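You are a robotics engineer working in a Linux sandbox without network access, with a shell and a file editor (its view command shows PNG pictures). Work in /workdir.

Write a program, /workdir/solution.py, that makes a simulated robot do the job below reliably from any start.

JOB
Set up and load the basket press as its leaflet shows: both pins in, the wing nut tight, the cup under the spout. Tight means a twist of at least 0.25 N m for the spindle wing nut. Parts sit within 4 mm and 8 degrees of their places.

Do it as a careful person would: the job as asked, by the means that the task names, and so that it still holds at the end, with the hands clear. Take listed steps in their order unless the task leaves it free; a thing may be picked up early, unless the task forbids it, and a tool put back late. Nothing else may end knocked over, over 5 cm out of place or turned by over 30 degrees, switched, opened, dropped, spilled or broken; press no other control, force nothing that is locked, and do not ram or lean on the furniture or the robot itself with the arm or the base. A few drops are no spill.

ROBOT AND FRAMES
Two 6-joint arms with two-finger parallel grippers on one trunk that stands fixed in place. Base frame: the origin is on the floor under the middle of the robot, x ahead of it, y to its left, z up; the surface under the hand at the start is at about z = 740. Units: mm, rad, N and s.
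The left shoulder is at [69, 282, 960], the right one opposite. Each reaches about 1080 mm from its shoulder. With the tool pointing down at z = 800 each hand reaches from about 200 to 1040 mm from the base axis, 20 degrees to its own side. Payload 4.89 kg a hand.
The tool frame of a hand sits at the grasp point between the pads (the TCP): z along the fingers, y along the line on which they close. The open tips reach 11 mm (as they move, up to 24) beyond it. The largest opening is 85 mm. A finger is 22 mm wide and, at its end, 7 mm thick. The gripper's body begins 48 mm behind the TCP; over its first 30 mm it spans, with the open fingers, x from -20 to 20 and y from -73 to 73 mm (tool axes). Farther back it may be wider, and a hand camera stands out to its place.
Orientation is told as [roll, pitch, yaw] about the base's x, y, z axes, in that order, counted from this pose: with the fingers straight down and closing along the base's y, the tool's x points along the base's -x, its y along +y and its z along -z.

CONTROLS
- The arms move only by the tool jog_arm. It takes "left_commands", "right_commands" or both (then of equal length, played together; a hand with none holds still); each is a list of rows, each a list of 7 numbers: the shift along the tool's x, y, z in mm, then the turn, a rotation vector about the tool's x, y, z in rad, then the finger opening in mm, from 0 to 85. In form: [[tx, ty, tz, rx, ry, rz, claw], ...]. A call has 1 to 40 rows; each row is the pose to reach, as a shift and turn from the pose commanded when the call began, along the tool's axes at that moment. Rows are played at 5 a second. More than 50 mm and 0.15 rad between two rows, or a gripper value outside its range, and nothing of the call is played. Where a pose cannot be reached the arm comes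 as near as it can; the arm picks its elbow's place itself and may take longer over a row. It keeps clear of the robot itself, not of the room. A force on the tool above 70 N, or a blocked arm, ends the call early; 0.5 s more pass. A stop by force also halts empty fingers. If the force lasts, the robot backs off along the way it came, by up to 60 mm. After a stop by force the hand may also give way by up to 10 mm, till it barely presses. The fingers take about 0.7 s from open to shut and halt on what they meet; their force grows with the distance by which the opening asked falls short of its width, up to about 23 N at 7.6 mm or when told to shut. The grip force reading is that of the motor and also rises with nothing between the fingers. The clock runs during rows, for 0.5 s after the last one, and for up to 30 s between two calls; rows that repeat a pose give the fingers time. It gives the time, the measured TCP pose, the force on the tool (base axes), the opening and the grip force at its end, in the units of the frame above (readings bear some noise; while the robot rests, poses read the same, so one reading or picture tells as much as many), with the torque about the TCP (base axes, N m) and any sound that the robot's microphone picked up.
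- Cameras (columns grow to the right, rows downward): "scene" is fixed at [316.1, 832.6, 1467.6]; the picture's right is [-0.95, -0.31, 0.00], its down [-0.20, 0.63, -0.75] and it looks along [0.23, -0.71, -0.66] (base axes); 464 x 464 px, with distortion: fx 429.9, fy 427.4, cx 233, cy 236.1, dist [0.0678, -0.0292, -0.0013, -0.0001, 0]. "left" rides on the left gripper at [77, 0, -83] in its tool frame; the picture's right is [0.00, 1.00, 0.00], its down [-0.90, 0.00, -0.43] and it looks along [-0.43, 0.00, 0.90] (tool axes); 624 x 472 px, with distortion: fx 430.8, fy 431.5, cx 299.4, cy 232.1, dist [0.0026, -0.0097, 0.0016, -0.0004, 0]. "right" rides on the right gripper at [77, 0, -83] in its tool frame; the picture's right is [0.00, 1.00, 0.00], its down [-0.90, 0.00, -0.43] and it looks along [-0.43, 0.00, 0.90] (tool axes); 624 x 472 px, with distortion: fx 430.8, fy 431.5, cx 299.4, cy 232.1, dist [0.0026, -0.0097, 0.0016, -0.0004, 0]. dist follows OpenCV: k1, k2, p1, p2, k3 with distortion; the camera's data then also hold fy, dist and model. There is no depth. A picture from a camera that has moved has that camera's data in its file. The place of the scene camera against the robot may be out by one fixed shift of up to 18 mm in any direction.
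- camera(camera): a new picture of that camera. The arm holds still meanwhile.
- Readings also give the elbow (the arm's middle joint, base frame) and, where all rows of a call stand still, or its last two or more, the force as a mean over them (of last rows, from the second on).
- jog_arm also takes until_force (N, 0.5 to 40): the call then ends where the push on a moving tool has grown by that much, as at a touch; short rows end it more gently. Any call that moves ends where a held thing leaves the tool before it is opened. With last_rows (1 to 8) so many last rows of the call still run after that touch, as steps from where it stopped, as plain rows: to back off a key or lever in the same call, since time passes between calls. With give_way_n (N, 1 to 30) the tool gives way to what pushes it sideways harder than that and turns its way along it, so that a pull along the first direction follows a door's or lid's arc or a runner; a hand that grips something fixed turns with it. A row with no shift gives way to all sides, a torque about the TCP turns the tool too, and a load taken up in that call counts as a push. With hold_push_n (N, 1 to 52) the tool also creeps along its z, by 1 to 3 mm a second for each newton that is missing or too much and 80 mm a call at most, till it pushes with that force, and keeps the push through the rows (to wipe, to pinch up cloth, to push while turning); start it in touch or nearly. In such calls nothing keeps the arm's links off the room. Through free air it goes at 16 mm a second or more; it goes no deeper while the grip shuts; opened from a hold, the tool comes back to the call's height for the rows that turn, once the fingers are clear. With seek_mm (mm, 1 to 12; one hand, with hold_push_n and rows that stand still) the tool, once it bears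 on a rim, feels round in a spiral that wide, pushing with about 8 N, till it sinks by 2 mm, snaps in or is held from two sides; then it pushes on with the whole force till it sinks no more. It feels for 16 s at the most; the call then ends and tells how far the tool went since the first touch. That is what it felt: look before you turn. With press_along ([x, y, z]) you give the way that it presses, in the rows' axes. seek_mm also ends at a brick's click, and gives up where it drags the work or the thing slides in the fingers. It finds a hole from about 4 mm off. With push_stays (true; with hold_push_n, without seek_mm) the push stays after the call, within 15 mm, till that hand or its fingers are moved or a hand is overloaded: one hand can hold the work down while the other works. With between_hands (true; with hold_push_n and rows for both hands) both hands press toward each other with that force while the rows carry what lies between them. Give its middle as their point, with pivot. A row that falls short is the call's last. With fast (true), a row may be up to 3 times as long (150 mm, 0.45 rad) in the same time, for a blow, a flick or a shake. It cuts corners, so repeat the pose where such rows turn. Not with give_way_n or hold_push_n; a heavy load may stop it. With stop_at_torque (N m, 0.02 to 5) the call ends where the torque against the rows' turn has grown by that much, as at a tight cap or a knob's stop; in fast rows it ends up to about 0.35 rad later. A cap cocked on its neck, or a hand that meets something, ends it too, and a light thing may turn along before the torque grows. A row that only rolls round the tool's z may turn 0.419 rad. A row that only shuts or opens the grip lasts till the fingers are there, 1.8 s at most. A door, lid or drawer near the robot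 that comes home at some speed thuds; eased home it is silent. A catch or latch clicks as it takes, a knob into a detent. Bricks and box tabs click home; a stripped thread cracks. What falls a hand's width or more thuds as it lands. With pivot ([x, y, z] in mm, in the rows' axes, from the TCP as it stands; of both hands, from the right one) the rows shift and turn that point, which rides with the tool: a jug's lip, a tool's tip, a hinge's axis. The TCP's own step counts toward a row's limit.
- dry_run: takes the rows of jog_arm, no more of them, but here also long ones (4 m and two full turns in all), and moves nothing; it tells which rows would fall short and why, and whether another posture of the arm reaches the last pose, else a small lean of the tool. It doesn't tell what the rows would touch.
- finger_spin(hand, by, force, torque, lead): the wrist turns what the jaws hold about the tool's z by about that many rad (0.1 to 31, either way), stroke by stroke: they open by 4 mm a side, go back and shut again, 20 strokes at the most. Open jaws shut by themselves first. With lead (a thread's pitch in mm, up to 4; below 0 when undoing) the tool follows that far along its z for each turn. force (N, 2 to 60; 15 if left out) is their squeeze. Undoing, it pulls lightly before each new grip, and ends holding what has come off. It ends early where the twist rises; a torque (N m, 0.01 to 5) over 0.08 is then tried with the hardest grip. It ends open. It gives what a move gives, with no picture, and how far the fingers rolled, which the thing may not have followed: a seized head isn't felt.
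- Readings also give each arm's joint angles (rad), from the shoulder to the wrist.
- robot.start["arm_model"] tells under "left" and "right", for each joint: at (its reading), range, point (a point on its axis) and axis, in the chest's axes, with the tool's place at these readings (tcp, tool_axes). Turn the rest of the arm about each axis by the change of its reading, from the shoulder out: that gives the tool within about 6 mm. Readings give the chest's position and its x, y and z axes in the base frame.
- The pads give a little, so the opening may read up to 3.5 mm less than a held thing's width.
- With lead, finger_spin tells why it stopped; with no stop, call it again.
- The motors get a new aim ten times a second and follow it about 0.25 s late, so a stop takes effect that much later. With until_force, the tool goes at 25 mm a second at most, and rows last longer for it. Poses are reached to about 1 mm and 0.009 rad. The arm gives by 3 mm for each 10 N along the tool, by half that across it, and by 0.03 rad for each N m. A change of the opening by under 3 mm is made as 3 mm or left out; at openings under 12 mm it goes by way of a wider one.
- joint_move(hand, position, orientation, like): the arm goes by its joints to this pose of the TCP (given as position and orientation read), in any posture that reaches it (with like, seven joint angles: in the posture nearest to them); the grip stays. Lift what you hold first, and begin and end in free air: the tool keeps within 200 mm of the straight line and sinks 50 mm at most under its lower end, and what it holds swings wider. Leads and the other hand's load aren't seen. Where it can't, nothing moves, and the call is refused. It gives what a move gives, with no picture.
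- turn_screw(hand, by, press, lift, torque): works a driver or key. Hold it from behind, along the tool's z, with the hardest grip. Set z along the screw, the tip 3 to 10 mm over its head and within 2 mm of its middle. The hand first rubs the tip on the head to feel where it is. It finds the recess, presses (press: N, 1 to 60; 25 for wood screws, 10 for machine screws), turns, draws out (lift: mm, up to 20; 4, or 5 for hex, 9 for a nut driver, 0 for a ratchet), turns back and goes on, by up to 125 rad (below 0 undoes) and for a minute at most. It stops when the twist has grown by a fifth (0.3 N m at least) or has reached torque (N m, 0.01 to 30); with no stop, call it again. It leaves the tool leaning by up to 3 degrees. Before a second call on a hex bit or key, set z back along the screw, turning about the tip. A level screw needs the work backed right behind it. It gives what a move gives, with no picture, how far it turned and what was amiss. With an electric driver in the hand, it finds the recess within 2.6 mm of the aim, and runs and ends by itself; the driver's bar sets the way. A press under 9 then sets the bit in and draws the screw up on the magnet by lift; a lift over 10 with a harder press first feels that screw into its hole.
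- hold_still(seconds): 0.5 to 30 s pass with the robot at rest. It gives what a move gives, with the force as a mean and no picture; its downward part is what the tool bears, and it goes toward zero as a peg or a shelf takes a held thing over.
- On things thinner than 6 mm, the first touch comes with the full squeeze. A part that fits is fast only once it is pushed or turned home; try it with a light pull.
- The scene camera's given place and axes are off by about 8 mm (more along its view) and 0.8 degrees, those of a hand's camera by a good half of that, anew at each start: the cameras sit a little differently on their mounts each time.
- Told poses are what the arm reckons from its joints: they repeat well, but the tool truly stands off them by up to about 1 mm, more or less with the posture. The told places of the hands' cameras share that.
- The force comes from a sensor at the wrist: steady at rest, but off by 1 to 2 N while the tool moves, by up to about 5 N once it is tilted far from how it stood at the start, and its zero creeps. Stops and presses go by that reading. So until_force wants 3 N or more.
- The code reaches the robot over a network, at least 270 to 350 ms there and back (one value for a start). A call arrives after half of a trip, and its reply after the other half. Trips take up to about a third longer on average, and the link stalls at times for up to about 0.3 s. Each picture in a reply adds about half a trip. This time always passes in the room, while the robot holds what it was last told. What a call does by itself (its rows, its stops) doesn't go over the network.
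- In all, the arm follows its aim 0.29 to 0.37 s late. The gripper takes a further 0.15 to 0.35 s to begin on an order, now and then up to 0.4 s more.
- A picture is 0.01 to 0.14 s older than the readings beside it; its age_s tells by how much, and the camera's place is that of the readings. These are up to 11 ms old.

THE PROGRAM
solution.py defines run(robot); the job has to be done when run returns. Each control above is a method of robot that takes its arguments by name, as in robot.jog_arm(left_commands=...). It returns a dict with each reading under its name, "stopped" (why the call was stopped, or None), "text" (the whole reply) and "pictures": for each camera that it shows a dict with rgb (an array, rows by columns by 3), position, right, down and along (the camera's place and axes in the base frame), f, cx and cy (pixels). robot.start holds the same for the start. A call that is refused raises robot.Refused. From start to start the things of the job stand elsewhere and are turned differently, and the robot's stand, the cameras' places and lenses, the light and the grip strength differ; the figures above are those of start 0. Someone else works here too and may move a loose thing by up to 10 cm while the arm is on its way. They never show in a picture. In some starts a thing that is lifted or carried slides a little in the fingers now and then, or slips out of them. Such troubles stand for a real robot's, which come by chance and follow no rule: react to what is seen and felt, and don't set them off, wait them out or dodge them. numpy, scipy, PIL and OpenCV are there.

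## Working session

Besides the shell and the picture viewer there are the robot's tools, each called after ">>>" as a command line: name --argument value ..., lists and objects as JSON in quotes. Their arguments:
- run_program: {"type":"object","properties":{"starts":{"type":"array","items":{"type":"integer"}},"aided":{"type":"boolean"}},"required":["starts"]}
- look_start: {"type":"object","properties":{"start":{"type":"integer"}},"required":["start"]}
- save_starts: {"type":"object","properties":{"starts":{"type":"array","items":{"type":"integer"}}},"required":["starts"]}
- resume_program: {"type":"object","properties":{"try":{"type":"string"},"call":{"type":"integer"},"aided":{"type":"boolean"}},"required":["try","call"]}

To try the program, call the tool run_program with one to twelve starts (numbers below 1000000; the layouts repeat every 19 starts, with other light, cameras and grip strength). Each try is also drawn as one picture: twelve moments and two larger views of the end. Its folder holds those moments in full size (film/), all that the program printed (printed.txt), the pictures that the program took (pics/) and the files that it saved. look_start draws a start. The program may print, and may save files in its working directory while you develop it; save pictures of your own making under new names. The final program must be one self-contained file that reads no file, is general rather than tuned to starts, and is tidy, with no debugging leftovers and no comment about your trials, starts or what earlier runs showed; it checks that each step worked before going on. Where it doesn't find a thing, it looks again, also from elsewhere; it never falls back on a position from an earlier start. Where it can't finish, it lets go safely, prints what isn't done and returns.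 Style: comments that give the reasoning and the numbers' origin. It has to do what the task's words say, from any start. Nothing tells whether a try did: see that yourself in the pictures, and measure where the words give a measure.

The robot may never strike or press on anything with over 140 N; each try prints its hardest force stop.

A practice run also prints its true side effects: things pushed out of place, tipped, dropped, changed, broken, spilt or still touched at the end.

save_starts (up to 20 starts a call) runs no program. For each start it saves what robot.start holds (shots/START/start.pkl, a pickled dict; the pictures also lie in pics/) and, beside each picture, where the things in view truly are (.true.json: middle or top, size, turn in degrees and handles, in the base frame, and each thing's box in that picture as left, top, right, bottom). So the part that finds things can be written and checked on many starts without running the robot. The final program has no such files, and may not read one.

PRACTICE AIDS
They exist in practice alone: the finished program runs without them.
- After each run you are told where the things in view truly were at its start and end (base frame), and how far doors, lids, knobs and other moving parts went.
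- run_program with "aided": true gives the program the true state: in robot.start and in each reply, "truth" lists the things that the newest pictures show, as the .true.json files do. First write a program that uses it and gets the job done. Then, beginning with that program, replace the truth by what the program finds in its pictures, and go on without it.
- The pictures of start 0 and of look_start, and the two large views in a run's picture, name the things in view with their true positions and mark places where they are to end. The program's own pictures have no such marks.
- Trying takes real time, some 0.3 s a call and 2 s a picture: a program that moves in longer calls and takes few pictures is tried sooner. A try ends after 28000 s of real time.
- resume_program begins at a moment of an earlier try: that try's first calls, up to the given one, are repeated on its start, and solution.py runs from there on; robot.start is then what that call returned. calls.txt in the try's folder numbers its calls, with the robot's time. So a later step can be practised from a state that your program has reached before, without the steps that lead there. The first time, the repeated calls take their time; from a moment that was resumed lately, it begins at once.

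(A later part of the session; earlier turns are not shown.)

```bash
cd /workdir && cat src/f_body.py src/g_arm.py
```

```text
# --------------------------------------------------------------------------------------
# The robot's body: gripper outline (measured from pictures of one hand) and arm geometry.
# --------------------------------------------------------------------------------------
WIDE = 85.0
FINGER = Shape(Solid(box(-11.5, 11.5, 0, 7.5), -38, 0.5, edges=""),
               Solid(box(-11.5, 11.5, 7, 14), -38, -5, edges=""),
               Solid(box(-16, 16, -2, 34), -58, -34, edges=""))


def tip_reach(opening):
    """How far the fingertips stand past the TCP: they swing on a 57 mm link, from 11 to 24.7."""
    return np.sqrt(57.15 ** 2 - (opening / 2 - 5.2) ** 2) - 32.4


def finger_poses(opening):
    return [flat(yaw=turn) @ pose((0, opening / 2, tip_reach(opening))) for turn in (0, np.pi)]


def beads(a, b, radius, spacing=None):
    """Balls (x, y, z, radius) that fill the rod from a to b."""
    a, b = np.array(a, float), np.array(b, float)
    count = int(np.linalg.norm(b - a) / (spacing or 0.7 * radius)) + 2
    return np.c_[np.linspace(a, b, count), np.full(count, float(radius))]


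@functools.lru_cache(maxsize=None)
def gripper_balls(opening):
    """The gripper as balls in the tool's frame; the radii hold a margin, none at the pads."""
    y, tip = opening / 2, tip_reach(opening)
    knuckle = (66 - 0.08 * (WIDE - opening), -88 + 0.27 * (WIDE - opening))
    side = [beads((x, y + dy, tip), (x, y + dy, tip - 37), 0, 5)
            for x in (-11, -5.5, 0, 5.5, 11) for dy in (0, 7)]
    side += [beads((x, y + 13, tip - 7), (x, y + 13, tip - 37), 0.5, 6) for x in (-8, 0, 8)]
    for x in (-1, 1):
        side += [beads((7 * x, y + 7, tip - 44), (7 * x, y + 25, tip - 48), 8.5),
                 beads((7 * x, y + 25, tip - 48), (7 * x, *knuckle), 8.5),
                 beads((8 * x, y + 7, tip - 44), (13 * x, 13, -77), 8.5)]
    side += [beads((0, 6, -66), (0, 26, -84), 19)]
    side = np.vstack(side)
    return np.vstack([side, side * (1, -1, 1, 1), beads((0, 0, -125), (0, 0, -200), 44),
                      beads((-36, 0, -100), (-36, 0, -110), 26), beads((45, 0, -118), (82, 0, -100), 22)])


class Kinematics:
    """A six-joint arm with an offset wrist, in the posture it starts in (elbow up)."""

    def __init__(self, model, chest, outward):
        points = apply(chest, model["point"])
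        self.base, self.outward = points[0], outward
        self.limits = np.array(model["range"], float)[[0, 1, 3, 4, 5, 6]]
        self.shoulder_in = np.linalg.norm(points[1] - points[0])
        self.wrist_in = np.linalg.norm(points[5] - points[4])
        self.forearm = np.linalg.norm(points[4] - points[3])
        across = unit(points[0] - points[1])
        self.elbow_in = (points[0] - points[3]) @ across
        self.upper_arm = np.linalg.norm(np.cross(points[3] - points[1], across))
        axis = chest[:3, :3] @ np.array(model["axis"][5], float)
        tcp = apply(chest, model["tcp"])
        self.wrist_link = abs((points[6] - points[5]) @ axis)
        self.tool_length = np.linalg.norm(np.cross(tcp - points[5], axis))

    def _frame(self, heading):
        return np.array([np.cos(heading), np.sin(heading), 0]), np.array([-np.sin(heading), np.cos(heading), 0])

    def solve(self, T, slack=0.05):
        """Joint angles for a tool pose, or None if it lies out of reach or near a joint's end."""
        axis = T[:3, 2]
        wrist = T[:3, 3] - self.tool_length * axis - self.base
        offset, distance = self.elbow_in + self.wrist_in, np.hypot(wrist[0], wrist[1])
        if distance < 1.5 * offset:
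            return None
        heading = np.arctan2(wrist[1], wrist[0]) + self.outward * np.arcsin(offset / distance)
        ahead, left = self._frame(heading)
        swing = np.arccos(np.clip(-self.outward * axis @ left, -1, 1))
        # Pointing inward the wrist is singular; folded outward, the hand meets the forearm at 2.6.
        if not 0.4 + slack < swing < 2.45 - slack:
            return None
        link = unit(np.cross(axis, left))
        forward, rise = (wrist - self.wrist_link * link) @ ahead, (wrist - self.wrist_link * link)[2]
        bend = (forward ** 2 + rise ** 2 - self.upper_arm ** 2 - self.forearm ** 2) / (2 * self.upper_arm * self.forearm)
        if not -1 < bend < np.cos(0.2 + slack):  # an arm almost straight follows badly
            return None
        elbow = np.arccos(bend)
        shoulder = np.arctan2(forward, rise) - np.arctan2(self.forearm * np.sin(elbow),
                                                          self.upper_arm + self.forearm * bend)
        pitch = np.arctan2(-link[2], link @ ahead)
        roll = np.arctan2(np.cross(-link, T[:3, 0]) @ axis, -link @ T[:3, 0])
        joints = np.array([-self.outward * heading, shoulder, elbow, shoulder + elbow - pitch, swing,
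                           -self.outward * roll])
        inside = (joints > self.limits[:, 0] + slack) & (joints < self.limits[:, 1] - slack)
        return joints if inside.all() else None

    def chain(self, joints):
        """Elbow, the three wrist points, the sideways direction and the tool's pose."""
        ahead, left = self._frame(-self.outward * joints[0])
        inward = -self.outward * left
        shoulder, fore, pitch = joints[1], joints[1] + joints[2], joints[1] + joints[2] - joints[3]
        elbow = self.base + self.elbow_in * inward + self.upper_arm * (np.sin(shoulder) * ahead + np.cos(shoulder) * UP)
        first = elbow + self.forearm * (np.sin(fore) * ahead + np.cos(fore) * UP)
        second = first + self.wrist_in * inward
        link = np.cos(pitch) * ahead - np.sin(pitch) * UP
        third = second + self.wrist_link * link
        axis = np.sin(joints[4]) * np.cross(left, link) + np.cos(joints[4]) * inward
        T = np.eye(4)
        T[:3] = np.c_[-link, np.cross(link, axis), axis, third + self.tool_length * axis]
        return elbow, first, second, third, inward, T @ flat(yaw=-self.outward * joints[5])

    def tool(self, joints):
        return self.chain(joints)[-1]

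    def screws(self, joints):
        """How each joint shifts and turns the hand, per rad: one column a joint, in the base frame."""
        back = inv(self.tool(joints))
        return np.transpose([twist_of(self.tool(joints + step) @ back) for step in 1e-4 * np.eye(6)]) / 1e-4

    def balls(self, joints):
        """The arm as balls, each some 8 mm thicker than its link; the first rows are the wrist's."""
        elbow, first, second, third, inward, T = self.chain(joints)
        link, upper = unit(third - second), elbow + (self.shoulder_in - self.elbow_in) * inward
        wrist = np.vstack([beads(second - 20 * link, third, 50), beads(third - 20 * T[:3, 2], third + 40 * T[:3, 2], 48),
                           beads(first, second, 50)])
        links = np.vstack([beads(elbow, first, 50), beads(first - 20 * inward, first, 52), beads(elbow, upper + 15 * inward, 68),
                           beads(upper, self.base + self.shoulder_in * inward, 66),
                           beads(self.base + self.shoulder_in * inward, self.base, 72),
                           beads(self.base, self.base - 160 * UP, 80)])
        return wrist, links


# --------------------------------------------------------------------------------------
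# Moving: what stands in the way, and arms that go round it.
# --------------------------------------------------------------------------------------
FAR = 40.0  # clearances are only worked out up to this
TRAVEL_MARGIN = 15.0


class Trouble(Exception):
    """A step did not work out; the caller may try it another way."""


class Stuck(Exception):
    """The job cannot go on."""


class Surprise(Trouble):
    """The hand felt something else than it should have, near a point."""

    def __init__(self, point, message):
        super().__init__(message)
        self.point = point


class Lost(Surprise):
    """A thing is no longer where it was thought to be."""

    def __init__(self, thing, message):
        super().__init__(thing.middle, message)
        self.thing = thing


class Thing:
    """Something on the table, with the pose at which it was last seen or left."""

    def __init__(self, shape, T, kind=None, margin=0.0):
        self.shape, self.pose, self.kind, self.margin = shape, T, kind, margin
        self.place = None  # the place in the press that it fills

    @property
    def middle(self):
        return apply(self.pose, self.shape.middle)

    def balls(self):
        points = self.shape.points[::len(self.shape.points) // 200 + 1]
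        return np.c_[points, np.zeros(len(points))]


def moved(T, balls):
    return np.c_[apply(T, balls[:, :3]), balls[:, 3]]


def ball_gap(a, b):
    return (cdist(a[:, :3], b[:, :3]) - a[:, 3:] - b[:, 3]).min()


class World:
    def __init__(self, table):
        self.table = table
        self.unseen = 290.0  # till the table is surveyed, anything may stand a leaflet high on it
        self.things, self.press = [], None
        self.failed = []  # the grasps that did not work

    def clearance(self, balls, ignore=(), table=True):
        """The least distance of the balls from the table and from the things on it."""
        points, radii = balls[:, :3], balls[:, 3]
        least = FAR
        if table:
            over = points[:, 0] > 200  # the table begins in front of the robot's stand
            least = (points[over, 2] - radii[over]).min(initial=np.inf) - self.table - self.unseen
        for thing in self.things:
            if thing not in ignore:
                near = np.linalg.norm(points - thing.middle, axis=1) - radii < thing.shape.radius + FAR
                if near.any():
                    distance = thing.shape.distance(apply(inv(thing.pose), points[near]))
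                    least = min(least, (distance - radii[near]).min() - thing.margin)
        return min(least, FAR)

    def bulk(self, ignore=()):
        return [(thing.shape, thing.pose) for thing in self.things if thing not in ignore]


class Arm:
    def __init__(self, robot, side, world):
        self.robot, self.side, self.world = robot, side, world
        self.outward = 1 if side == "left" else -1
        chest = pose(robot.start["chest position"])
        chest[:3, :3] = np.array(robot.start["chest axes"]).T
        self.kinematics = Kinematics(robot.start["arm_model"][side], chest, self.outward)
        self.lens, self.other = Lens(), None
        self.held, self.hold, self.grasp = None, None, None  # hold: its pose in the tool's frame
        self.note(robot.start)
        self.told_aim, self.asked_opening = self.told, WIDE  # what was last commanded
        self.mount = inv(self.told) @ View(robot.start["pictures"][side], self.lens, self.screws).told

    # ---- readings and pictures
    def note(self, reply):
        def reading(name):
            return np.array(reply[f"{self.side}_{name}"], float)

        self.told = pose(reading("position"), Rotation.from_euler("xyz", reading("orientation")).as_rotvec()) @ TOOL_DOWN
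        self.joints = reading("joint angles")[[0, 1, 3, 4, 5, 6]]
        self.screws = self.kinematics.screws(self.joints)
        self.force, self.torque = reading("force"), reading("wrist_torque")
        self.opening, self.squeeze = float(reading("opening")), float(reading("grasp_force"))
        self.stopped = reply["stopped"]
        if self.held:
            self.held.pose = self.tool @ self.hold

    @property
    def tool(self):
        return self.lens.correction(self.screws) @ self.told

    @property
    def aim(self):
        return self.lens.correction(self.screws) @ self.told_aim

    def fingers(self):
        return [(FINGER, self.tool @ T) for T in finger_poses(min(self.opening, WIDE))]

    def look(self):
        picture = self.robot.camera(camera=self.side)["pictures"][self.side]
        return View(picture, self.lens, self.screws, self.fingers() + self.other.fingers())

    def aimed(self, target, distance, heading=0.0, slant=0.0):
        """The tool pose from which the camera sees the target, slanting by that much toward heading."""
        camera = flat(*target, heading) @ pose(turn=(0, -slant, 0)) @ TOOL_DOWN @ flat(z=-distance, yaw=np.pi / 2)
        return camera @ inv(self.mount @ self.lens.offset)

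    def downward(self):
        """The way down, along the tool's axes."""
        return [float(-part) for part in self.aim[2, :3]]

    # ---- plain moves
    def send(self, poses, opening=None, **options):
        """Play tool poses as rows; returns why it stopped early, if it did."""
        if opening is not None:
            self.asked_opening = float(np.clip(opening, 0, WIDE))
        poses = list(poses)
        while poses:
            rows = []
            while poses and len(rows) < 40:
                step = inv(self.aim) @ poses[0]
                if rows and np.linalg.norm(turn_of(step)) > 3.1416:  # a rotation vector wraps at pi
                    break
                rows.append([*map(float, step[:3, 3]), *map(float, turn_of(step)), self.asked_opening])
                last = self.told_aim @ pose(rows[-1][:3], rows[-1][3:6])
                poses.pop(0)
            reply = self.robot.jog_arm(**{f"{self.side}_commands": rows}, **options)
            self.note(reply)
            self.other.note(reply)
            self.told_aim = self.told if self.stopped or "hold_push_n" in options else last
            if self.held and self.opening < self.grasp.width / 2:
                thing, self.held = self.held, None
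                raise Lost(thing, f"the {thing.kind.name} slipped out of the fingers")
            if self.stopped:
                break
        return self.stopped

    def line(self, goal, step=25.0, opening=None, **options):
        return self.send(steps(self.aim, goal, step), opening, **options)

    def rise(self, *heights):
        """Go straight up through these heights, one row each."""
        self.send([shifted(self.aim, height * UP) for height in heights])

    def grip(self, opening):
        self.send([self.aim] * 2, opening)

    # ---- planned moves
    def body(self):
        """This arm as balls, for the other one to keep off."""
        return np.vstack([*self.kinematics.balls(self.joints), beads(self.tool[:3, 3], apply(self.tool, (0, 0, -110)), 100)])

    def clearance(self, path, opening, load=None, ignore=()):
        """The least clearance along a list of joint angles; load: balls in the tool's frame."""
        gripper, other = gripper_balls(round(opening)), self.other.body()
        balls, least = [], FAR
        for joints in path:
            wrist, links = self.kinematics.balls(joints)
            T = self.kinematics.tool(joints)
            hand = moved(T, gripper if load is None else np.vstack([gripper, load]))
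            bulky = hand[hand[:, 3] > 8]
            least = min(least, ball_gap(bulky, links), ball_gap(np.vstack([bulky, wrist, links]), other))
            balls += [hand, wrist, links]
        return min(least, self.world.clearance(np.vstack(balls), (self.held, *ignore)))

    def room(self, T, opening, ignore=()):
        """The clearance at one tool pose, as if the other arm were away; the tips may near the table."""
        joints = self.kinematics.solve(T, slack=0.12)
        if joints is None:
            return -np.inf
        hand, (wrist, links) = moved(T, gripper_balls(round(opening))), self.kinematics.balls(joints)
        bulky = hand[hand[:, 3] > 8]
        if hand[:, 2].min() < self.world.table + 0.4:
            return -np.inf
        return min(ball_gap(bulky, links) - 10, self.world.clearance(np.vstack([bulky, wrist, links]), ignore),
                   self.world.clearance(hand[hand[:, 3] <= 8], ignore, table=False))

    def sweep(self, start, end, step, turn):
        """Joint angles from start to end, so close that the tool moves by step and turn at most."""
        tools = [self.kinematics.tool(joints) for joints in np.linspace(start, end, 7)]
        count = 6 * max(max(d / step, a / turn) for d, a in map(gap, tools, tools[1:]))
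        return np.linspace(start, end, int(count) + 2)

    def route(self, goal, opening):
        """A short chain of joint angles to the goal that keeps clear of everything."""
        solve, load = self.kinematics.solve, moved(self.hold, self.held.balls()) if self.held else None
        ends = [self.joints, solve(goal, slack=0.0)]
        if ends[1] is None:
            raise Trouble("a pose lies out of reach")
        margins = [min(TRAVEL_MARGIN, self.clearance([end], opening, load) - 1) for end in ends]
        if margins[1] < -1:
            raise Trouble("a pose is not clear")
        nodes, blocked, free = list(ends), set(), set()
        rng = np.random.default_rng(1)
        for scatter in (0, 0.15, 0.3, 0.5):
            # Waypoints: raised, and where the reach gives out drawn in toward the shoulder.
            for share, rise in itertools.product((0, 0.5, 1), (50, 110, 180, 260, 340)):
                T = self.kinematics.tool(ends[0] + share * (ends[1] - ends[0]) + rng.normal(size=6) * scatter)
                back = unit((self.kinematics.base - T[:3, 3]) * (1, 1, 0))
                options = (solve(shifted(T, rise * UP + pull * back)) for pull in (0, 60, 130, 220))
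                joints = next((option for option in options if option is not None), None)
                if joints is not None and self.clearance([joints], opening, load) > TRAVEL_MARGIN:
                    nodes.append(joints)
            places = np.array([self.kinematics.tool(joints)[:3, 3] for joints in nodes])
            costs = cdist(places, places) + 60 * cdist(nodes, nodes) + 30
            while True:
                chain = cheapest_chain(costs, blocked)
                if chain is None:
                    break
                for leg in zip(chain, chain[1:]):
                    if leg not in free:
                        margin = min([TRAVEL_MARGIN] + [margins[k] for k in leg if k < 2])
                        path = self.sweep(nodes[leg[0]], nodes[leg[1]], 15, 0.12)
                        if self.clearance(path, opening, load) < margin:
                            blocked.add(leg)
                            break
                        free.add(leg)
                else:
                    return [nodes[k] for k in chain]
        raise Trouble("no clear way")

    def travel(self, goal, opening=None):
        # Rows count from the commanded pose, which is not told after a stop. In free air the
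        # reading stands for it.
        self.told_aim = self.told
        opening = self.asked_opening if opening is None else opening
        chain = self.route(goal, self.opening if self.held else max(opening, self.opening))
        step = 30 if self.held else 45  # a row may be 50 mm and 0.15 rad
        path = np.vstack([self.sweep(a, b, step, 0.13)[1:] for a, b in zip(chain, chain[1:])])
        poses = [self.aim] + [self.kinematics.tool(joints) for joints in path]
        # Ease in and out.
        poses = [between(poses[0], poses[1], 0.35)] + poses[1:-1] + [between(poses[-2], goal, 0.7), goal, goal]
        self.send(poses, opening)
        if self.stopped or gap(self.tool, goal)[0] > 12:
            raise Trouble(f"the {self.side} arm did not get there ({self.stopped})")
        self.told_aim = self.told


def cheapest_chain(costs, blocked):
    """Dijkstra from node 0 to node 1, leaving out the blocked legs."""
    queue, done = [(0.0, (0,))], set()
    while queue:
        cost, chain = heapq.heappop(queue)
        here = chain[-1]
        if here == 1:
            return chain
        if here not in done:
            done.add(here)
            for there in range(len(costs)):
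                if there not in done and (here, there) not in blocked:
                    heapq.heappush(queue, (cost + costs[here, there], chain + (there,)))
    return None
```

```bash
cd /workdir && cat src/h_plan.py src/i_bench.py
```

```text
# --------------------------------------------------------------------------------------
# Planning: where each part goes, the ways to hold it, and the choice among them.
# --------------------------------------------------------------------------------------
HOVER = 85.0  # from this far behind a grasp, the part lies in the middle of the hand's picture
LEANS = np.radians([0, 12, -12, 24, -24, 36, -36, 48, -48])


class Grasp:
    """A way to hold a part: the tool's pose in the part's frame, and the width between the pads."""

    def __init__(self, tool, width, play, cost):
        self.tool, self.width, self.cost = tool, width, cost
        self.opening = min(WIDE, width + 2 * play)  # on the way to the part
        self.release = min(self.opening, width + 7)


def pinches(spot, axis, width, bite, cost=0.0, leans=LEANS, play=6.0, down=-UP):
    """Grasps from above that close on a spot along an axis, leaning about that axis.

    The pads' lowest corner ends bite mm under the spot; a leaning pad meets the spot near that
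    corner. Spot, axis and the way down are given in the part's frame.
    """
    frame = pose(spot)
    across = unit(np.cross(axis, down))
    frame[:3, :3] = np.c_[across, axis, np.cross(across, axis)]
    grasps = []
    for lean in leans:
        aside = 9.6 * np.sin(lean)
        depth = (bite - (11 - abs(aside)) * abs(np.sin(lean))) / np.cos(lean)
        tool = frame @ pose(turn=(0, lean, 0)) @ pose((aside, 0, depth - tip_reach(width)))
        grasps += [Grasp(tool @ flat(yaw=flip), width, play, cost + 1.5 * lean ** 2) for flip in (0, np.pi)]
    return grasps


def level(heading):
    return np.array([np.cos(heading), np.sin(heading), 0])


X, Y = level(0), level(np.pi / 2)
ROUND = [level(k * np.pi / 12) for k in range(12)]
STAVE_GAPS = {k: level(k * np.pi / 10) for k in range(-4, 5)}

# The grasps with which upright parts go into the press.
# A half is held by its wall, at a gap between two staves, so that each pad lies on both.
HALF_GRASPS = [grasp for k in range(-3, 4) for bite, cost in ((12, 0), (6, 0.5))
               for grasp in pinches(56.3 * STAVE_GAPS[k] + (HALF_HEIGHT - 9) * UP, STAVE_GAPS[k],
                                    7.5, bite, cost + 0.06 * k * k, LEANS[:7], play=7)]
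GRASPS = {
    BLACK_HALF: HALF_GRASPS,
    SILVER_HALF: HALF_GRASPS,
    # Bags and boards are held across, beside the notch, where the inner finger clears the spindle.
    MASH_BAG: [grasp for y in (-26, -22, 22, 26)
               for grasp in pinches((24.5, y, BAG_HEIGHT - 12), X, 46, 9, 0.1 * (abs(y) - 22), play=8)],
    HALF_MOON: [grasp for y in (-26, -22, 22, 26) for grasp in pinches((25, y, 8), X, 48, 6, 0.1 * (abs(y) - 22))],
    PRESS_BLOCK: pinches((0, 0, 15), X, 73.4, 7) + [
        grasp for x in (-24, 0, 24) for grasp in pinches((x, 0, 16), Y, 21.4, 8, 0.3 + abs(x) / 50)],
    THRUST_PLATE: [grasp for axis in ROUND for grasp in pinches((0, 0, 16), axis, 32, 5.5)],
    WING_NUT: pinches((0, 0, 13), Y, 28.4, 8) + pinches((0, 0, 14), X, 59.2, 7, 0.5),
    MUST_CUP: [grasp for axis in ROUND for grasp in pinches((0, 0, 30), axis, 47, 8)],
    # A pin lies flat and has to stand: the hand's leans before and after add up to a right angle.
    BASKET_PIN: pinches((0, 0, 10), Y, 14, 5.5, down=X,
                        leans=np.radians([0, 10, -10, 20, -20, 27, -27, 34, -34, 45, -45, 54, -54])),
}

# All the lines on which a part can be pinched at all, as (spot, axis, width): for one that is
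# hemmed in or has fallen over.
HALF_LINES = ([(56.3 * axis + z * UP, axis, 7.5) for axis in STAVE_GAPS.values() for z in (7, 36, 65)]
              + [(56.3 * axis + 36 * UP, UP, 71.6) for axis in STAVE_GAPS.values()])
LINES = {
    BLACK_HALF: HALF_LINES,
    SILVER_HALF: HALF_LINES,
    MASH_BAG: [((24.5, y, z), X, 48) for y in (-22, 0, 22) for z in (13, 26, 39)]
    + [((x, y, 26), UP, BAG_HEIGHT) for x, y in ((16, 0), (34, 0), (22, -25), (22, 25))],
    HALF_MOON: [((25, y, 7), level(turn), 50) for y in (-12, 0, 12) for turn in (-0.3, 0, 0.3)]
    + [((x, y, 7), UP, BOARD_HEIGHT) for x, y in ((17, 0), (40, 0), (12, -30), (12, 30))],
    PRESS_BLOCK: [((0, 0, 13), X, 73.4)] + [((x, 0, 13), axis, width) for x in (-28, 0, 28)
                                            for axis, width in ((Y, 21.4), (UP, BLOCK_HEIGHT))],
    THRUST_PLATE: [((0, 0, z), axis, width) for axis in ROUND for z, width in ((16, 32), (4.5, 67.8))]
    + [(side * 28 * axis + 4 * UP, UP, 8.2) for axis in ROUND[::2] for side in (-1, 1)],
    WING_NUT: [((0, 0, 11), axis, 28.4) for axis in ROUND[4:9]] + [((0, 0, 14), X, 59.2), ((0, 0, 11), UP, 22)]
    + [((x, 0, 14), Y, 7.6) for x in (-27, 27)],
    MUST_CUP: [((0, 0, z), axis, width) for axis in ROUND for z, width in ((12, 44), (30, 47))] + [((0, 0, 21), UP, 41.5)],
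    BASKET_PIN: [((0, 0, z), level(np.pi / 2 + turn), width) for turn in (-0.2, 0, 0.2)
                 for z, width in ((22, 14), (10, 14), (-2, 14), (-14, 5.8), (-26, 5.8))]
    + [((0, y, -7), UP, PIN_SHAFT + PIN_HEAD) for y in (-6, 0, 6)],
}


def spare_grasps(thing, table):
    """Grasps on all of a thing's lines that are level enough as it lies now."""
    down, grasps = -thing.pose[2, :3], []
    for (spot, axis, width), play in itertools.product(LINES[thing.kind], (5.5, 3.2)):
        slope = abs(down @ axis)
        # The lower finger's outer edge stays 1.3 mm over the table.
        room = apply(thing.pose, spot)[2] - table - 1.3 - (width / 2 + play + 7) * slope
        for bite in {min(room, 9.0), min(room, 4.0)}:
            if slope < 0.6 and bite > 1.5:
                grasps += pinches(spot, axis, width, bite, 0.1 * (15 - bite - play) + slope, play=play, down=down)
    return grasps


class Place:
    """Where a part belongs, in the press's frame.

    mouth: the height from which on the part has to be well lined up.
    drop: the fingers do not fit into the basket beside this part, so they let go at its rim.
    entry: the part comes down that far to the side of its place and then moves in.
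    thread: the part is let go that far above its place, and then screwed down.
    """

    def __init__(self, name, kind, T, mouth, drop=False, entry=(0, 0, 0), thread=0.0):
        self.name, self.kind, self.pose, self.mouth = name, kind, T, mouth
        self.drop, self.entry, self.thread = drop, np.array(entry, float), thread
        self.free_turn = kind is BASKET_PIN or kind is WING_NUT or not kind.repeats
        count = 24 if self.free_turn else kind.repeats
        self.variants = [T @ flat(z=thread, yaw=2 * np.pi * k / count) for k in range(count)]
        self.thing, self.done = None, False

    def error(self, T):
        """How far the middle of a part at T is from its place (mm), and how far it is turned (rad)."""
        D, middle = inv(self.pose) @ T, self.kind.shape.middle
        turn = 0.0 if self.free_turn else wrap(yaw_of(D), 2 * np.pi / self.kind.repeats)
        return np.linalg.norm(apply(D, middle) - middle), np.hypot(turn, tilt_of(D))


BOARD_LEVEL = FLOOR + BAG_HEIGHT
BLOCK_LEVEL = BOARD_LEVEL + BOARD_HEIGHT
PLATE_LEVEL = BLOCK_LEVEL + BLOCK_HEIGHT
NUT_LEVEL = PLATE_LEVEL + PLATE_HEIGHT
FIRST_TURN = 1.5  # the nut is turned this far onto the thread before it is let go


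def leaflet():
    """The leaflet's steps in their order. The back of the press is its side away from the spout."""
    sides = (("back", 0), ("front", np.pi))
    return [
        Place("black-hooped half", BLACK_HALF, flat(z=FLOOR), FLOOR + 3),
        # The halves meet with hardly a gap, and the tray leaves 8 mm round them.
        Place("silver-hooped half", SILVER_HALF, flat(z=FLOOR, yaw=np.pi), FLOOR + 3, entry=(-4, 0, 0)),
        *(Place(f"{name} pin", BASKET_PIN, flat(0, y, FLOOR + SILVER_LUG_TOP), FLOOR + SILVER_LUG_TOP)
          for name, y in (("first", -POST_Y), ("second", POST_Y))),
        *(Place(f"{name} mash bag", MASH_BAG, flat(z=FLOOR, yaw=yaw), RIM, drop=True) for name, yaw in sides),
        *(Place(f"{name} board", HALF_MOON, flat(z=BOARD_LEVEL, yaw=yaw), RIM, drop=True) for name, yaw in sides),
        *(Place(f"{name} block", PRESS_BLOCK, flat(0, y, BLOCK_LEVEL), RIM) for name, y in (("first", 20), ("second", -20))),
        Place("thrust plate", THRUST_PLATE, flat(z=PLATE_LEVEL), SPINDLE_TOP),
        Place("wing nut", WING_NUT, flat(z=NUT_LEVEL), SPINDLE_TOP, thread=SPINDLE_TOP - 4 - NUT_LEVEL),
        # The spout overhangs the cup's rim by 9 mm.
        Place("cup", MUST_CUP, flat(CUP_X, 0, CUP_LEVEL), CUP_LEVEL, entry=(-15, 0, 0))]


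def tightness(room):
    """What a clearance costs: nothing from 8 mm on, and under 1 mm it will not do."""
    return np.inf if room < 1 else max(0.0, 8 - room) ** 2 / 16


def strain(arm, T):
    """What a posture costs: a nearly straight elbow or a wrist near its end leaves no way to correct."""
    joints = arm.kinematics.solve(T, slack=0.12)
    if joints is None:
        return np.inf
    return 2 * max(0.0, 0.7 - joints[2]) + max(0.0, abs(joints[5]) - 2.4) + max(0.0, abs(joints[4] - np.pi / 2) - 0.7)


def slant_of(T):
    """How far the z axis of a tool or camera is from pointing straight down."""
    return np.pi - tilt_of(T)


def taking_cost(arm, thing, grasp):
    """The cost of taking a thing where it lies."""
    tool = thing.pose @ grasp.tool
    cost = strain(arm, tool) + 2 * max(0.0, slant_of(tool @ arm.mount) - 0.5) ** 2  # steep views measure best
    cost += 2 * arm.world.failed.count(grasp)
    for T, opening, ignore in ((tool, grasp.opening, ()), (tool, grasp.width, (thing,)),
                               (tool @ flat(z=-25), grasp.opening, ()), (tool @ flat(z=-55), grasp.opening, ()),
                               (tool @ flat(z=-HOVER), WIDE, ()), (shifted(tool, 40 * UP), grasp.width, (thing,)),
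                               (shifted(tool, 100 * UP), grasp.width, (thing,))):
        if cost < np.inf:
            cost += tightness(arm.room(T, opening, ignore) + 3 * (T is not tool))
    return cost


def release_pose(world, place, target, hold, width):
    """The pose at which a part is let go that lies at hold in the tool's frame."""
    if place is None or not place.drop:
        return target
    tips = apply(target @ inv(hold), gripper_balls(round(width))[:, :3])[:, 2].min()
    return shifted(target, max(0.0, world.press.pose[2, 3] + RIM + 1.5 - tips) * UP)


def giving_cost(arm, thing, grasp, target, place=None):
    """The cost of bringing a thing down to a pose, in the press or on the table."""
    world = arm.world
    tool = release_pose(world, place, target, inv(grasp.tool), grasp.width) @ grasp.tool
    ignore = [thing]
    if place and place.drop:
        ignore += [other for other in world.things if other.place and other.kind in (BLACK_HALF, SILVER_HALF)]
    rise = max(60.0, world.press.pose[2, 3] + SPINDLE_TOP + 20 - target[2, 3]) if place else 100.0
    cost = strain(arm, tool) + 0.03 * (tool[2, 3] - (target @ grasp.tool)[2, 3])
    stations = [shifted(tool, height * UP) for height in (0, 25, rise)]
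    if place and place.kind is BASKET_PIN:
        # From some 28 degrees off the pin's axis the camera sees the point past the head, and
        # sees it shift against the hole whichever way.
        sight = unit((tool @ arm.mount)[:3, 3] - target[:3, 3])
        cost += 8 * (np.arccos(sight[2]) - 0.5) ** 2
    if place and place.entry.any():
        stations += [shifted(T, world.press.pose[:3, :3] @ place.entry) for T in stations]
    if place and place.thread:
        stations += [target @ flat(z=z, yaw=-turn) @ grasp.tool
                  for z, turn in ((0, FIRST_TURN / 2), (0, FIRST_TURN), (60, FIRST_TURN))]
    for T in stations:
        if cost < np.inf:
            cost += tightness(arm.room(T, grasp.release, ignore) + 3 * (T[2, 3] > tool[2, 3] + 1))
    return cost


def cheapest(options, bound=np.inf):
    """The (cost, choice) that costs least, of (least cost, choice, function that gives the rest)."""
    best = (bound, None)
    for least, choice, rest in sorted(options, key=lambda option: option[0]):
        if least < best[0]:
            best = min(best, (least + rest(), choice), key=lambda pair: pair[0])
    return best


def direct_move(arms, thing, targets, place=None):
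    """The cheapest (cost, (arm, grasp, target)) that brings a thing to one of the targets in one go."""
    def options():
        for arm, grasp in itertools.product(arms, GRASPS[thing.kind]):
            if strain(arm, thing.pose @ grasp.tool) < np.inf:
                taking = functools.lru_cache(functools.partial(taking_cost, arm, thing, grasp))
                for target in targets:
                    def rest(taking=taking, arm=arm, grasp=grasp, target=target):
                        return taking() + (giving_cost(arm, thing, grasp, target, place) if taking() < np.inf else 0)

                    yield grasp.cost, (arm, grasp, target), rest

    return cheapest(options())


def way_round(arms, thing, targets, place, spots):
    """The cheapest (cost, (arm, grasp, pose)) that lays a thing where a direct move can follow."""
    holds = list(itertools.product(arms, GRASPS[thing.kind]))

    def usable(cost_of):
        costs = [(grasp.cost + cost_of(arm, grasp), arm, grasp) for arm, grasp in holds]
        return sorted((entry for entry in costs if entry[0] < np.inf), key=lambda entry: entry[0])

    firsts = usable(lambda arm, grasp: taking_cost(arm, thing, grasp))
    seconds = usable(lambda arm, grasp: min(giving_cost(arm, thing, grasp, T, place) for T in targets))
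    best, start = (np.inf, None), thing.pose
    for T in spots if firsts and seconds else ():
        thing.pose = T
        first = cheapest((cost, (arm, grasp, T), functools.partial(giving_cost, arm, thing, grasp, T))
                         for cost, arm, grasp in firsts)
        if first[1]:
            second = cheapest((cost, arm, functools.partial(taking_cost, arm, thing, grasp)) for cost, arm, grasp in seconds)
            best = min(best, (first[0] + second[0], first[1]), key=lambda pair: pair[0])
        if best[0] < firsts[0][0] + seconds[0][0] + 1.5:
            break
    thing.pose = start
    return best


# --------------------------------------------------------------------------------------
# Knowing the table: a survey with both hand cameras, and a fresh look before each grasp.
# --------------------------------------------------------------------------------------
AREA = np.array([(250, -700), (1200, 700)])  # all that the arms can reach of the table
STOCK = {SILVER_HALF: 1, BLACK_HALF: 1, MASH_BAG: 2, HALF_MOON: 2, THRUST_PLATE: 1, WING_NUT: 1,
         MUST_CUP: 1, BASKET_PIN: 2, PIN_HOLDER: 1, PRESS_BLOCK: 2}
SEEN = 0.3  # the least support of a fit to a part that is looked at closely


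class Bench:
    """The two arms, and what they know of the table."""

    def __init__(self, robot):
        self.world = World(TABLE)
        self.arms = [Arm(robot, side, self.world) for side in ("left", "right")]
        self.arms[0].other, self.arms[1].other = self.arms[::-1]
        self.floor_plan = None

    def park(self, arm):
        aside = flat(340, arm.outward * 600, self.world.table + 400) @ TOOL_DOWN
        if gap(arm.tool, aside)[0] > 20:
            arm.travel(aside, WIDE)

    def visit(self, arm, T):
        """The view from a tool pose, in a list that is empty if the arm cannot get there."""
        try:
            self.park(arm.other)
            arm.travel(T, WIDE)
        except Trouble:
            return []
        return [arm.look()]

    def sweep_table(self, shift=0.0):
        """Views of the whole table from above; the hand turns between them, for the calibration."""
        views = []
        for arm in self.arms:
            for x, y, heading, slant in ((400, 450, 0.2, 0), (420, 130, -0.9, 0), (670, 110, 0.6, 0.1), (950, 120, -0.5, 0.5),
                                         (900, 450, 0.1, 0.4), (640, 520, 1.2, 0.2)):
                target = (x + shift, arm.outward * (y - shift), self.world.table)
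                views += self.visit(arm, arm.aimed(target, 490, arm.outward * heading + shift / 100, slant))
        return views

    def look_round(self, arm, target, distance, count, slants=(-0.5, -0.15, 0.2, 0.55), start=None):
        """Views of a point from as different sides as the arm can reach, beginning near the pose start."""
        def apart(A, B):
            return np.dot(gap(A @ arm.mount, B @ arm.mount), (1, 60))

        start = arm.tool if start is None else start
        easels = [(thing.shape, thing.pose) for thing in self.world.things if thing.shape is EASEL]
        options = [arm.aimed(target, distance, heading, slant)
                   for heading in np.arange(12) * np.pi / 6 for slant in slants]
        options = [T for T in options if arm.room(T, WIDE) > 20 and not any(
            shape.hides(apply(inv(U), [target]), (inv(U) @ T @ arm.mount)[:3, 3])[0] for shape, U in easels)]
        views, visited = [], []
        while options and len(views) < count:
            ranks = [-min(apart(T, U) for U in visited) if visited else apart(T, start) for T in options]
            visited.append(options.pop(int(np.argmin(ranks))))
            views += self.visit(arm, visited[-1])
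        return views

    def look_at(self, target, distance, count):
        """Views of a point by the nearer arm, and by the other one as far as they are too few."""
        views = []
        for arm in sorted(self.arms, key=lambda arm: np.linalg.norm(target - arm.kinematics.base)):
            views += self.look_round(arm, target, distance, count - len(views))
        return views

    def survey(self):
        """Find the press, set the cameras right on it, then find the easels and the parts."""
        world, views = self.world, []
        for shift in (0, 90, -70):
            views += self.sweep_table(shift)
            learn_wood(views, world.table)
            guesses = Chart(views, *AREA, world.table).matches(THE_PRESS)[:1]
            if guesses:
                press = fit(PRESS, guesses[0], views, (5, 5, 0.01, 1e-5, 1e-5, 0.04))[0]
                press, support = calibrate(press, views, (6, 3, 1.5))
                if support > 0.5:
                    break
        else:
            raise Trouble("the press was not found")
        world.press = Thing(PRESS, press)
        world.things = [world.press]
        while len(world.things) < 5:
            T = Chart(views, *(AREA + ((0, -300), (100, 300))), world.table, world.bulk([world.press])).easel()
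            if T is None:
                break
            world.things.append(Thing(EASEL, T, margin=3.0))
        world.unseen = HALF_HEIGHT + 10  # no loose part is taller
        # Only close views tell a camera's shift from its turn.
        for arm in self.arms[::-1]:
            views += self.look_round(arm, apply(press, (-30, 0, 70)), 235, 5)
        world.press.pose = calibrate(press, views, (4, 2, 1, 0))[0]
        world.table = world.press.pose[2, 3]
        self.floor_plan = self.take_stock(views, *AREA).bare()
        world.unseen = 0.0

    def missing(self, kind):
        return STOCK[kind] - sum(thing.kind is kind for thing in self.world.things)

    def take_stock(self, views, low, high):
        """Add the missing parts that these views show between two corners."""
        world = self.world
        chart = Chart(views, low, high, world.table, [(thing.shape, thing.pose) for thing in world.things if thing.shape is EASEL])
        for kind in STOCK:
            if self.missing(kind):
                world.things += [Thing(kind.shape, T, kind) for quality, T in chart.find(kind, world.bulk())[:self.missing(kind)]
                                 if quality > kind.bar]
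        return chart

    def review(self, point):
        """Look round a point, where something may have been moved or have fallen."""
        world = self.world
        spot = np.array([*point[:2], world.table])
        world.unseen = HALF_HEIGHT + 10
        views = self.look_at(spot, 400, 3)
        world.unseen = 0.0
        near = [thing for thing in world.things
                if views and thing.kind and not thing.place and np.linalg.norm(thing.middle - spot) < 160]
        world.things = [thing for thing in world.things if thing not in near]
        self.take_stock(views, spot - 240, spot + 240)
        for thing in near:
            if self.missing(thing.kind) and not overlaps(thing.shape, thing.pose, world.bulk()):
                with contextlib.suppress(Lost):
                    self.see_again(thing, views)
                    world.things.append(thing)

    def search(self, kind):
        """Look over the whole table for a loose part of a kind."""
        world = self.world
        for shift in (60, -50):
            world.unseen = HALF_HEIGHT + 10
            self.take_stock(self.sweep_table(shift), *AREA)
            world.unseen = 0.0
            if any(thing.kind is kind and not thing.place for thing in world.things):
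                return
        raise Stuck(f"a {kind.name} was not found")

    def see_again(self, thing, views):
        """Fit a loose thing anew."""
        kind, world = thing.kind, self.world
        axes = thing.pose @ inv(kind.rest)
        axes[:3, 3] = thing.middle
        # Only two views tell whether it lies flat or with one end raised.
        spread = (3, 3, 1, 1e-5, 0.08, 0.1) if kind is BASKET_PIN and len(views) > 1 else (3, 3, 0.1, 1e-5, 1e-5, 0.08)
        T, support = fit(thing.shape, thing.pose, views, spread, world.bulk([thing]), axes)
        if support * kind.likeness([T], views, [view.open_pixels() for view in views])[0] ** 0.15 < SEEN:
            raise Lost(thing, f"the {kind.name} is not where it had been")
        thing.pose = shifted(T, max(0.0, world.table - apply(T, thing.shape.points)[:, 2].min()) * UP)

    def see_press(self, views):
        """The press as these views have it: this takes out what the arm is off by in this posture."""
        press = self.world.press
        T, support = fit(PRESS, press.pose, views, (0.4, 0.4, 0.2, 1e-5, 1e-5, 0.001), self.world.bulk([press]))
        return T if support > 0.4 else press.pose

    def free_spots(self, thing):
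        """Poses on bare table, clear of all else, in which a thing can be laid down; near ones first."""
        places, room = (array[::10, ::10] for array in self.floor_plan)
        places = places[room > thing.shape.radius + 10]
        middle = np.array([520, 0, self.world.table])  # both arms reach well here
        order = np.argsort(np.linalg.norm(places - middle, axis=1) + 0.3 * np.linalg.norm(places - thing.middle, axis=1))
        clear = [place for place in places[order] if FAR <= self.world.clearance(
            np.array([(*place + 20 * UP, thing.shape.radius)]), [thing], table=False)]
        rest = thing.kind.rest
        centred = shifted(rest, -apply(rest, thing.shape.middle) * (1, 1, 0))
        return [flat(*place, yaw) @ centred for place in clear[:12] for yaw in np.arange(8) * np.pi / 4]
```

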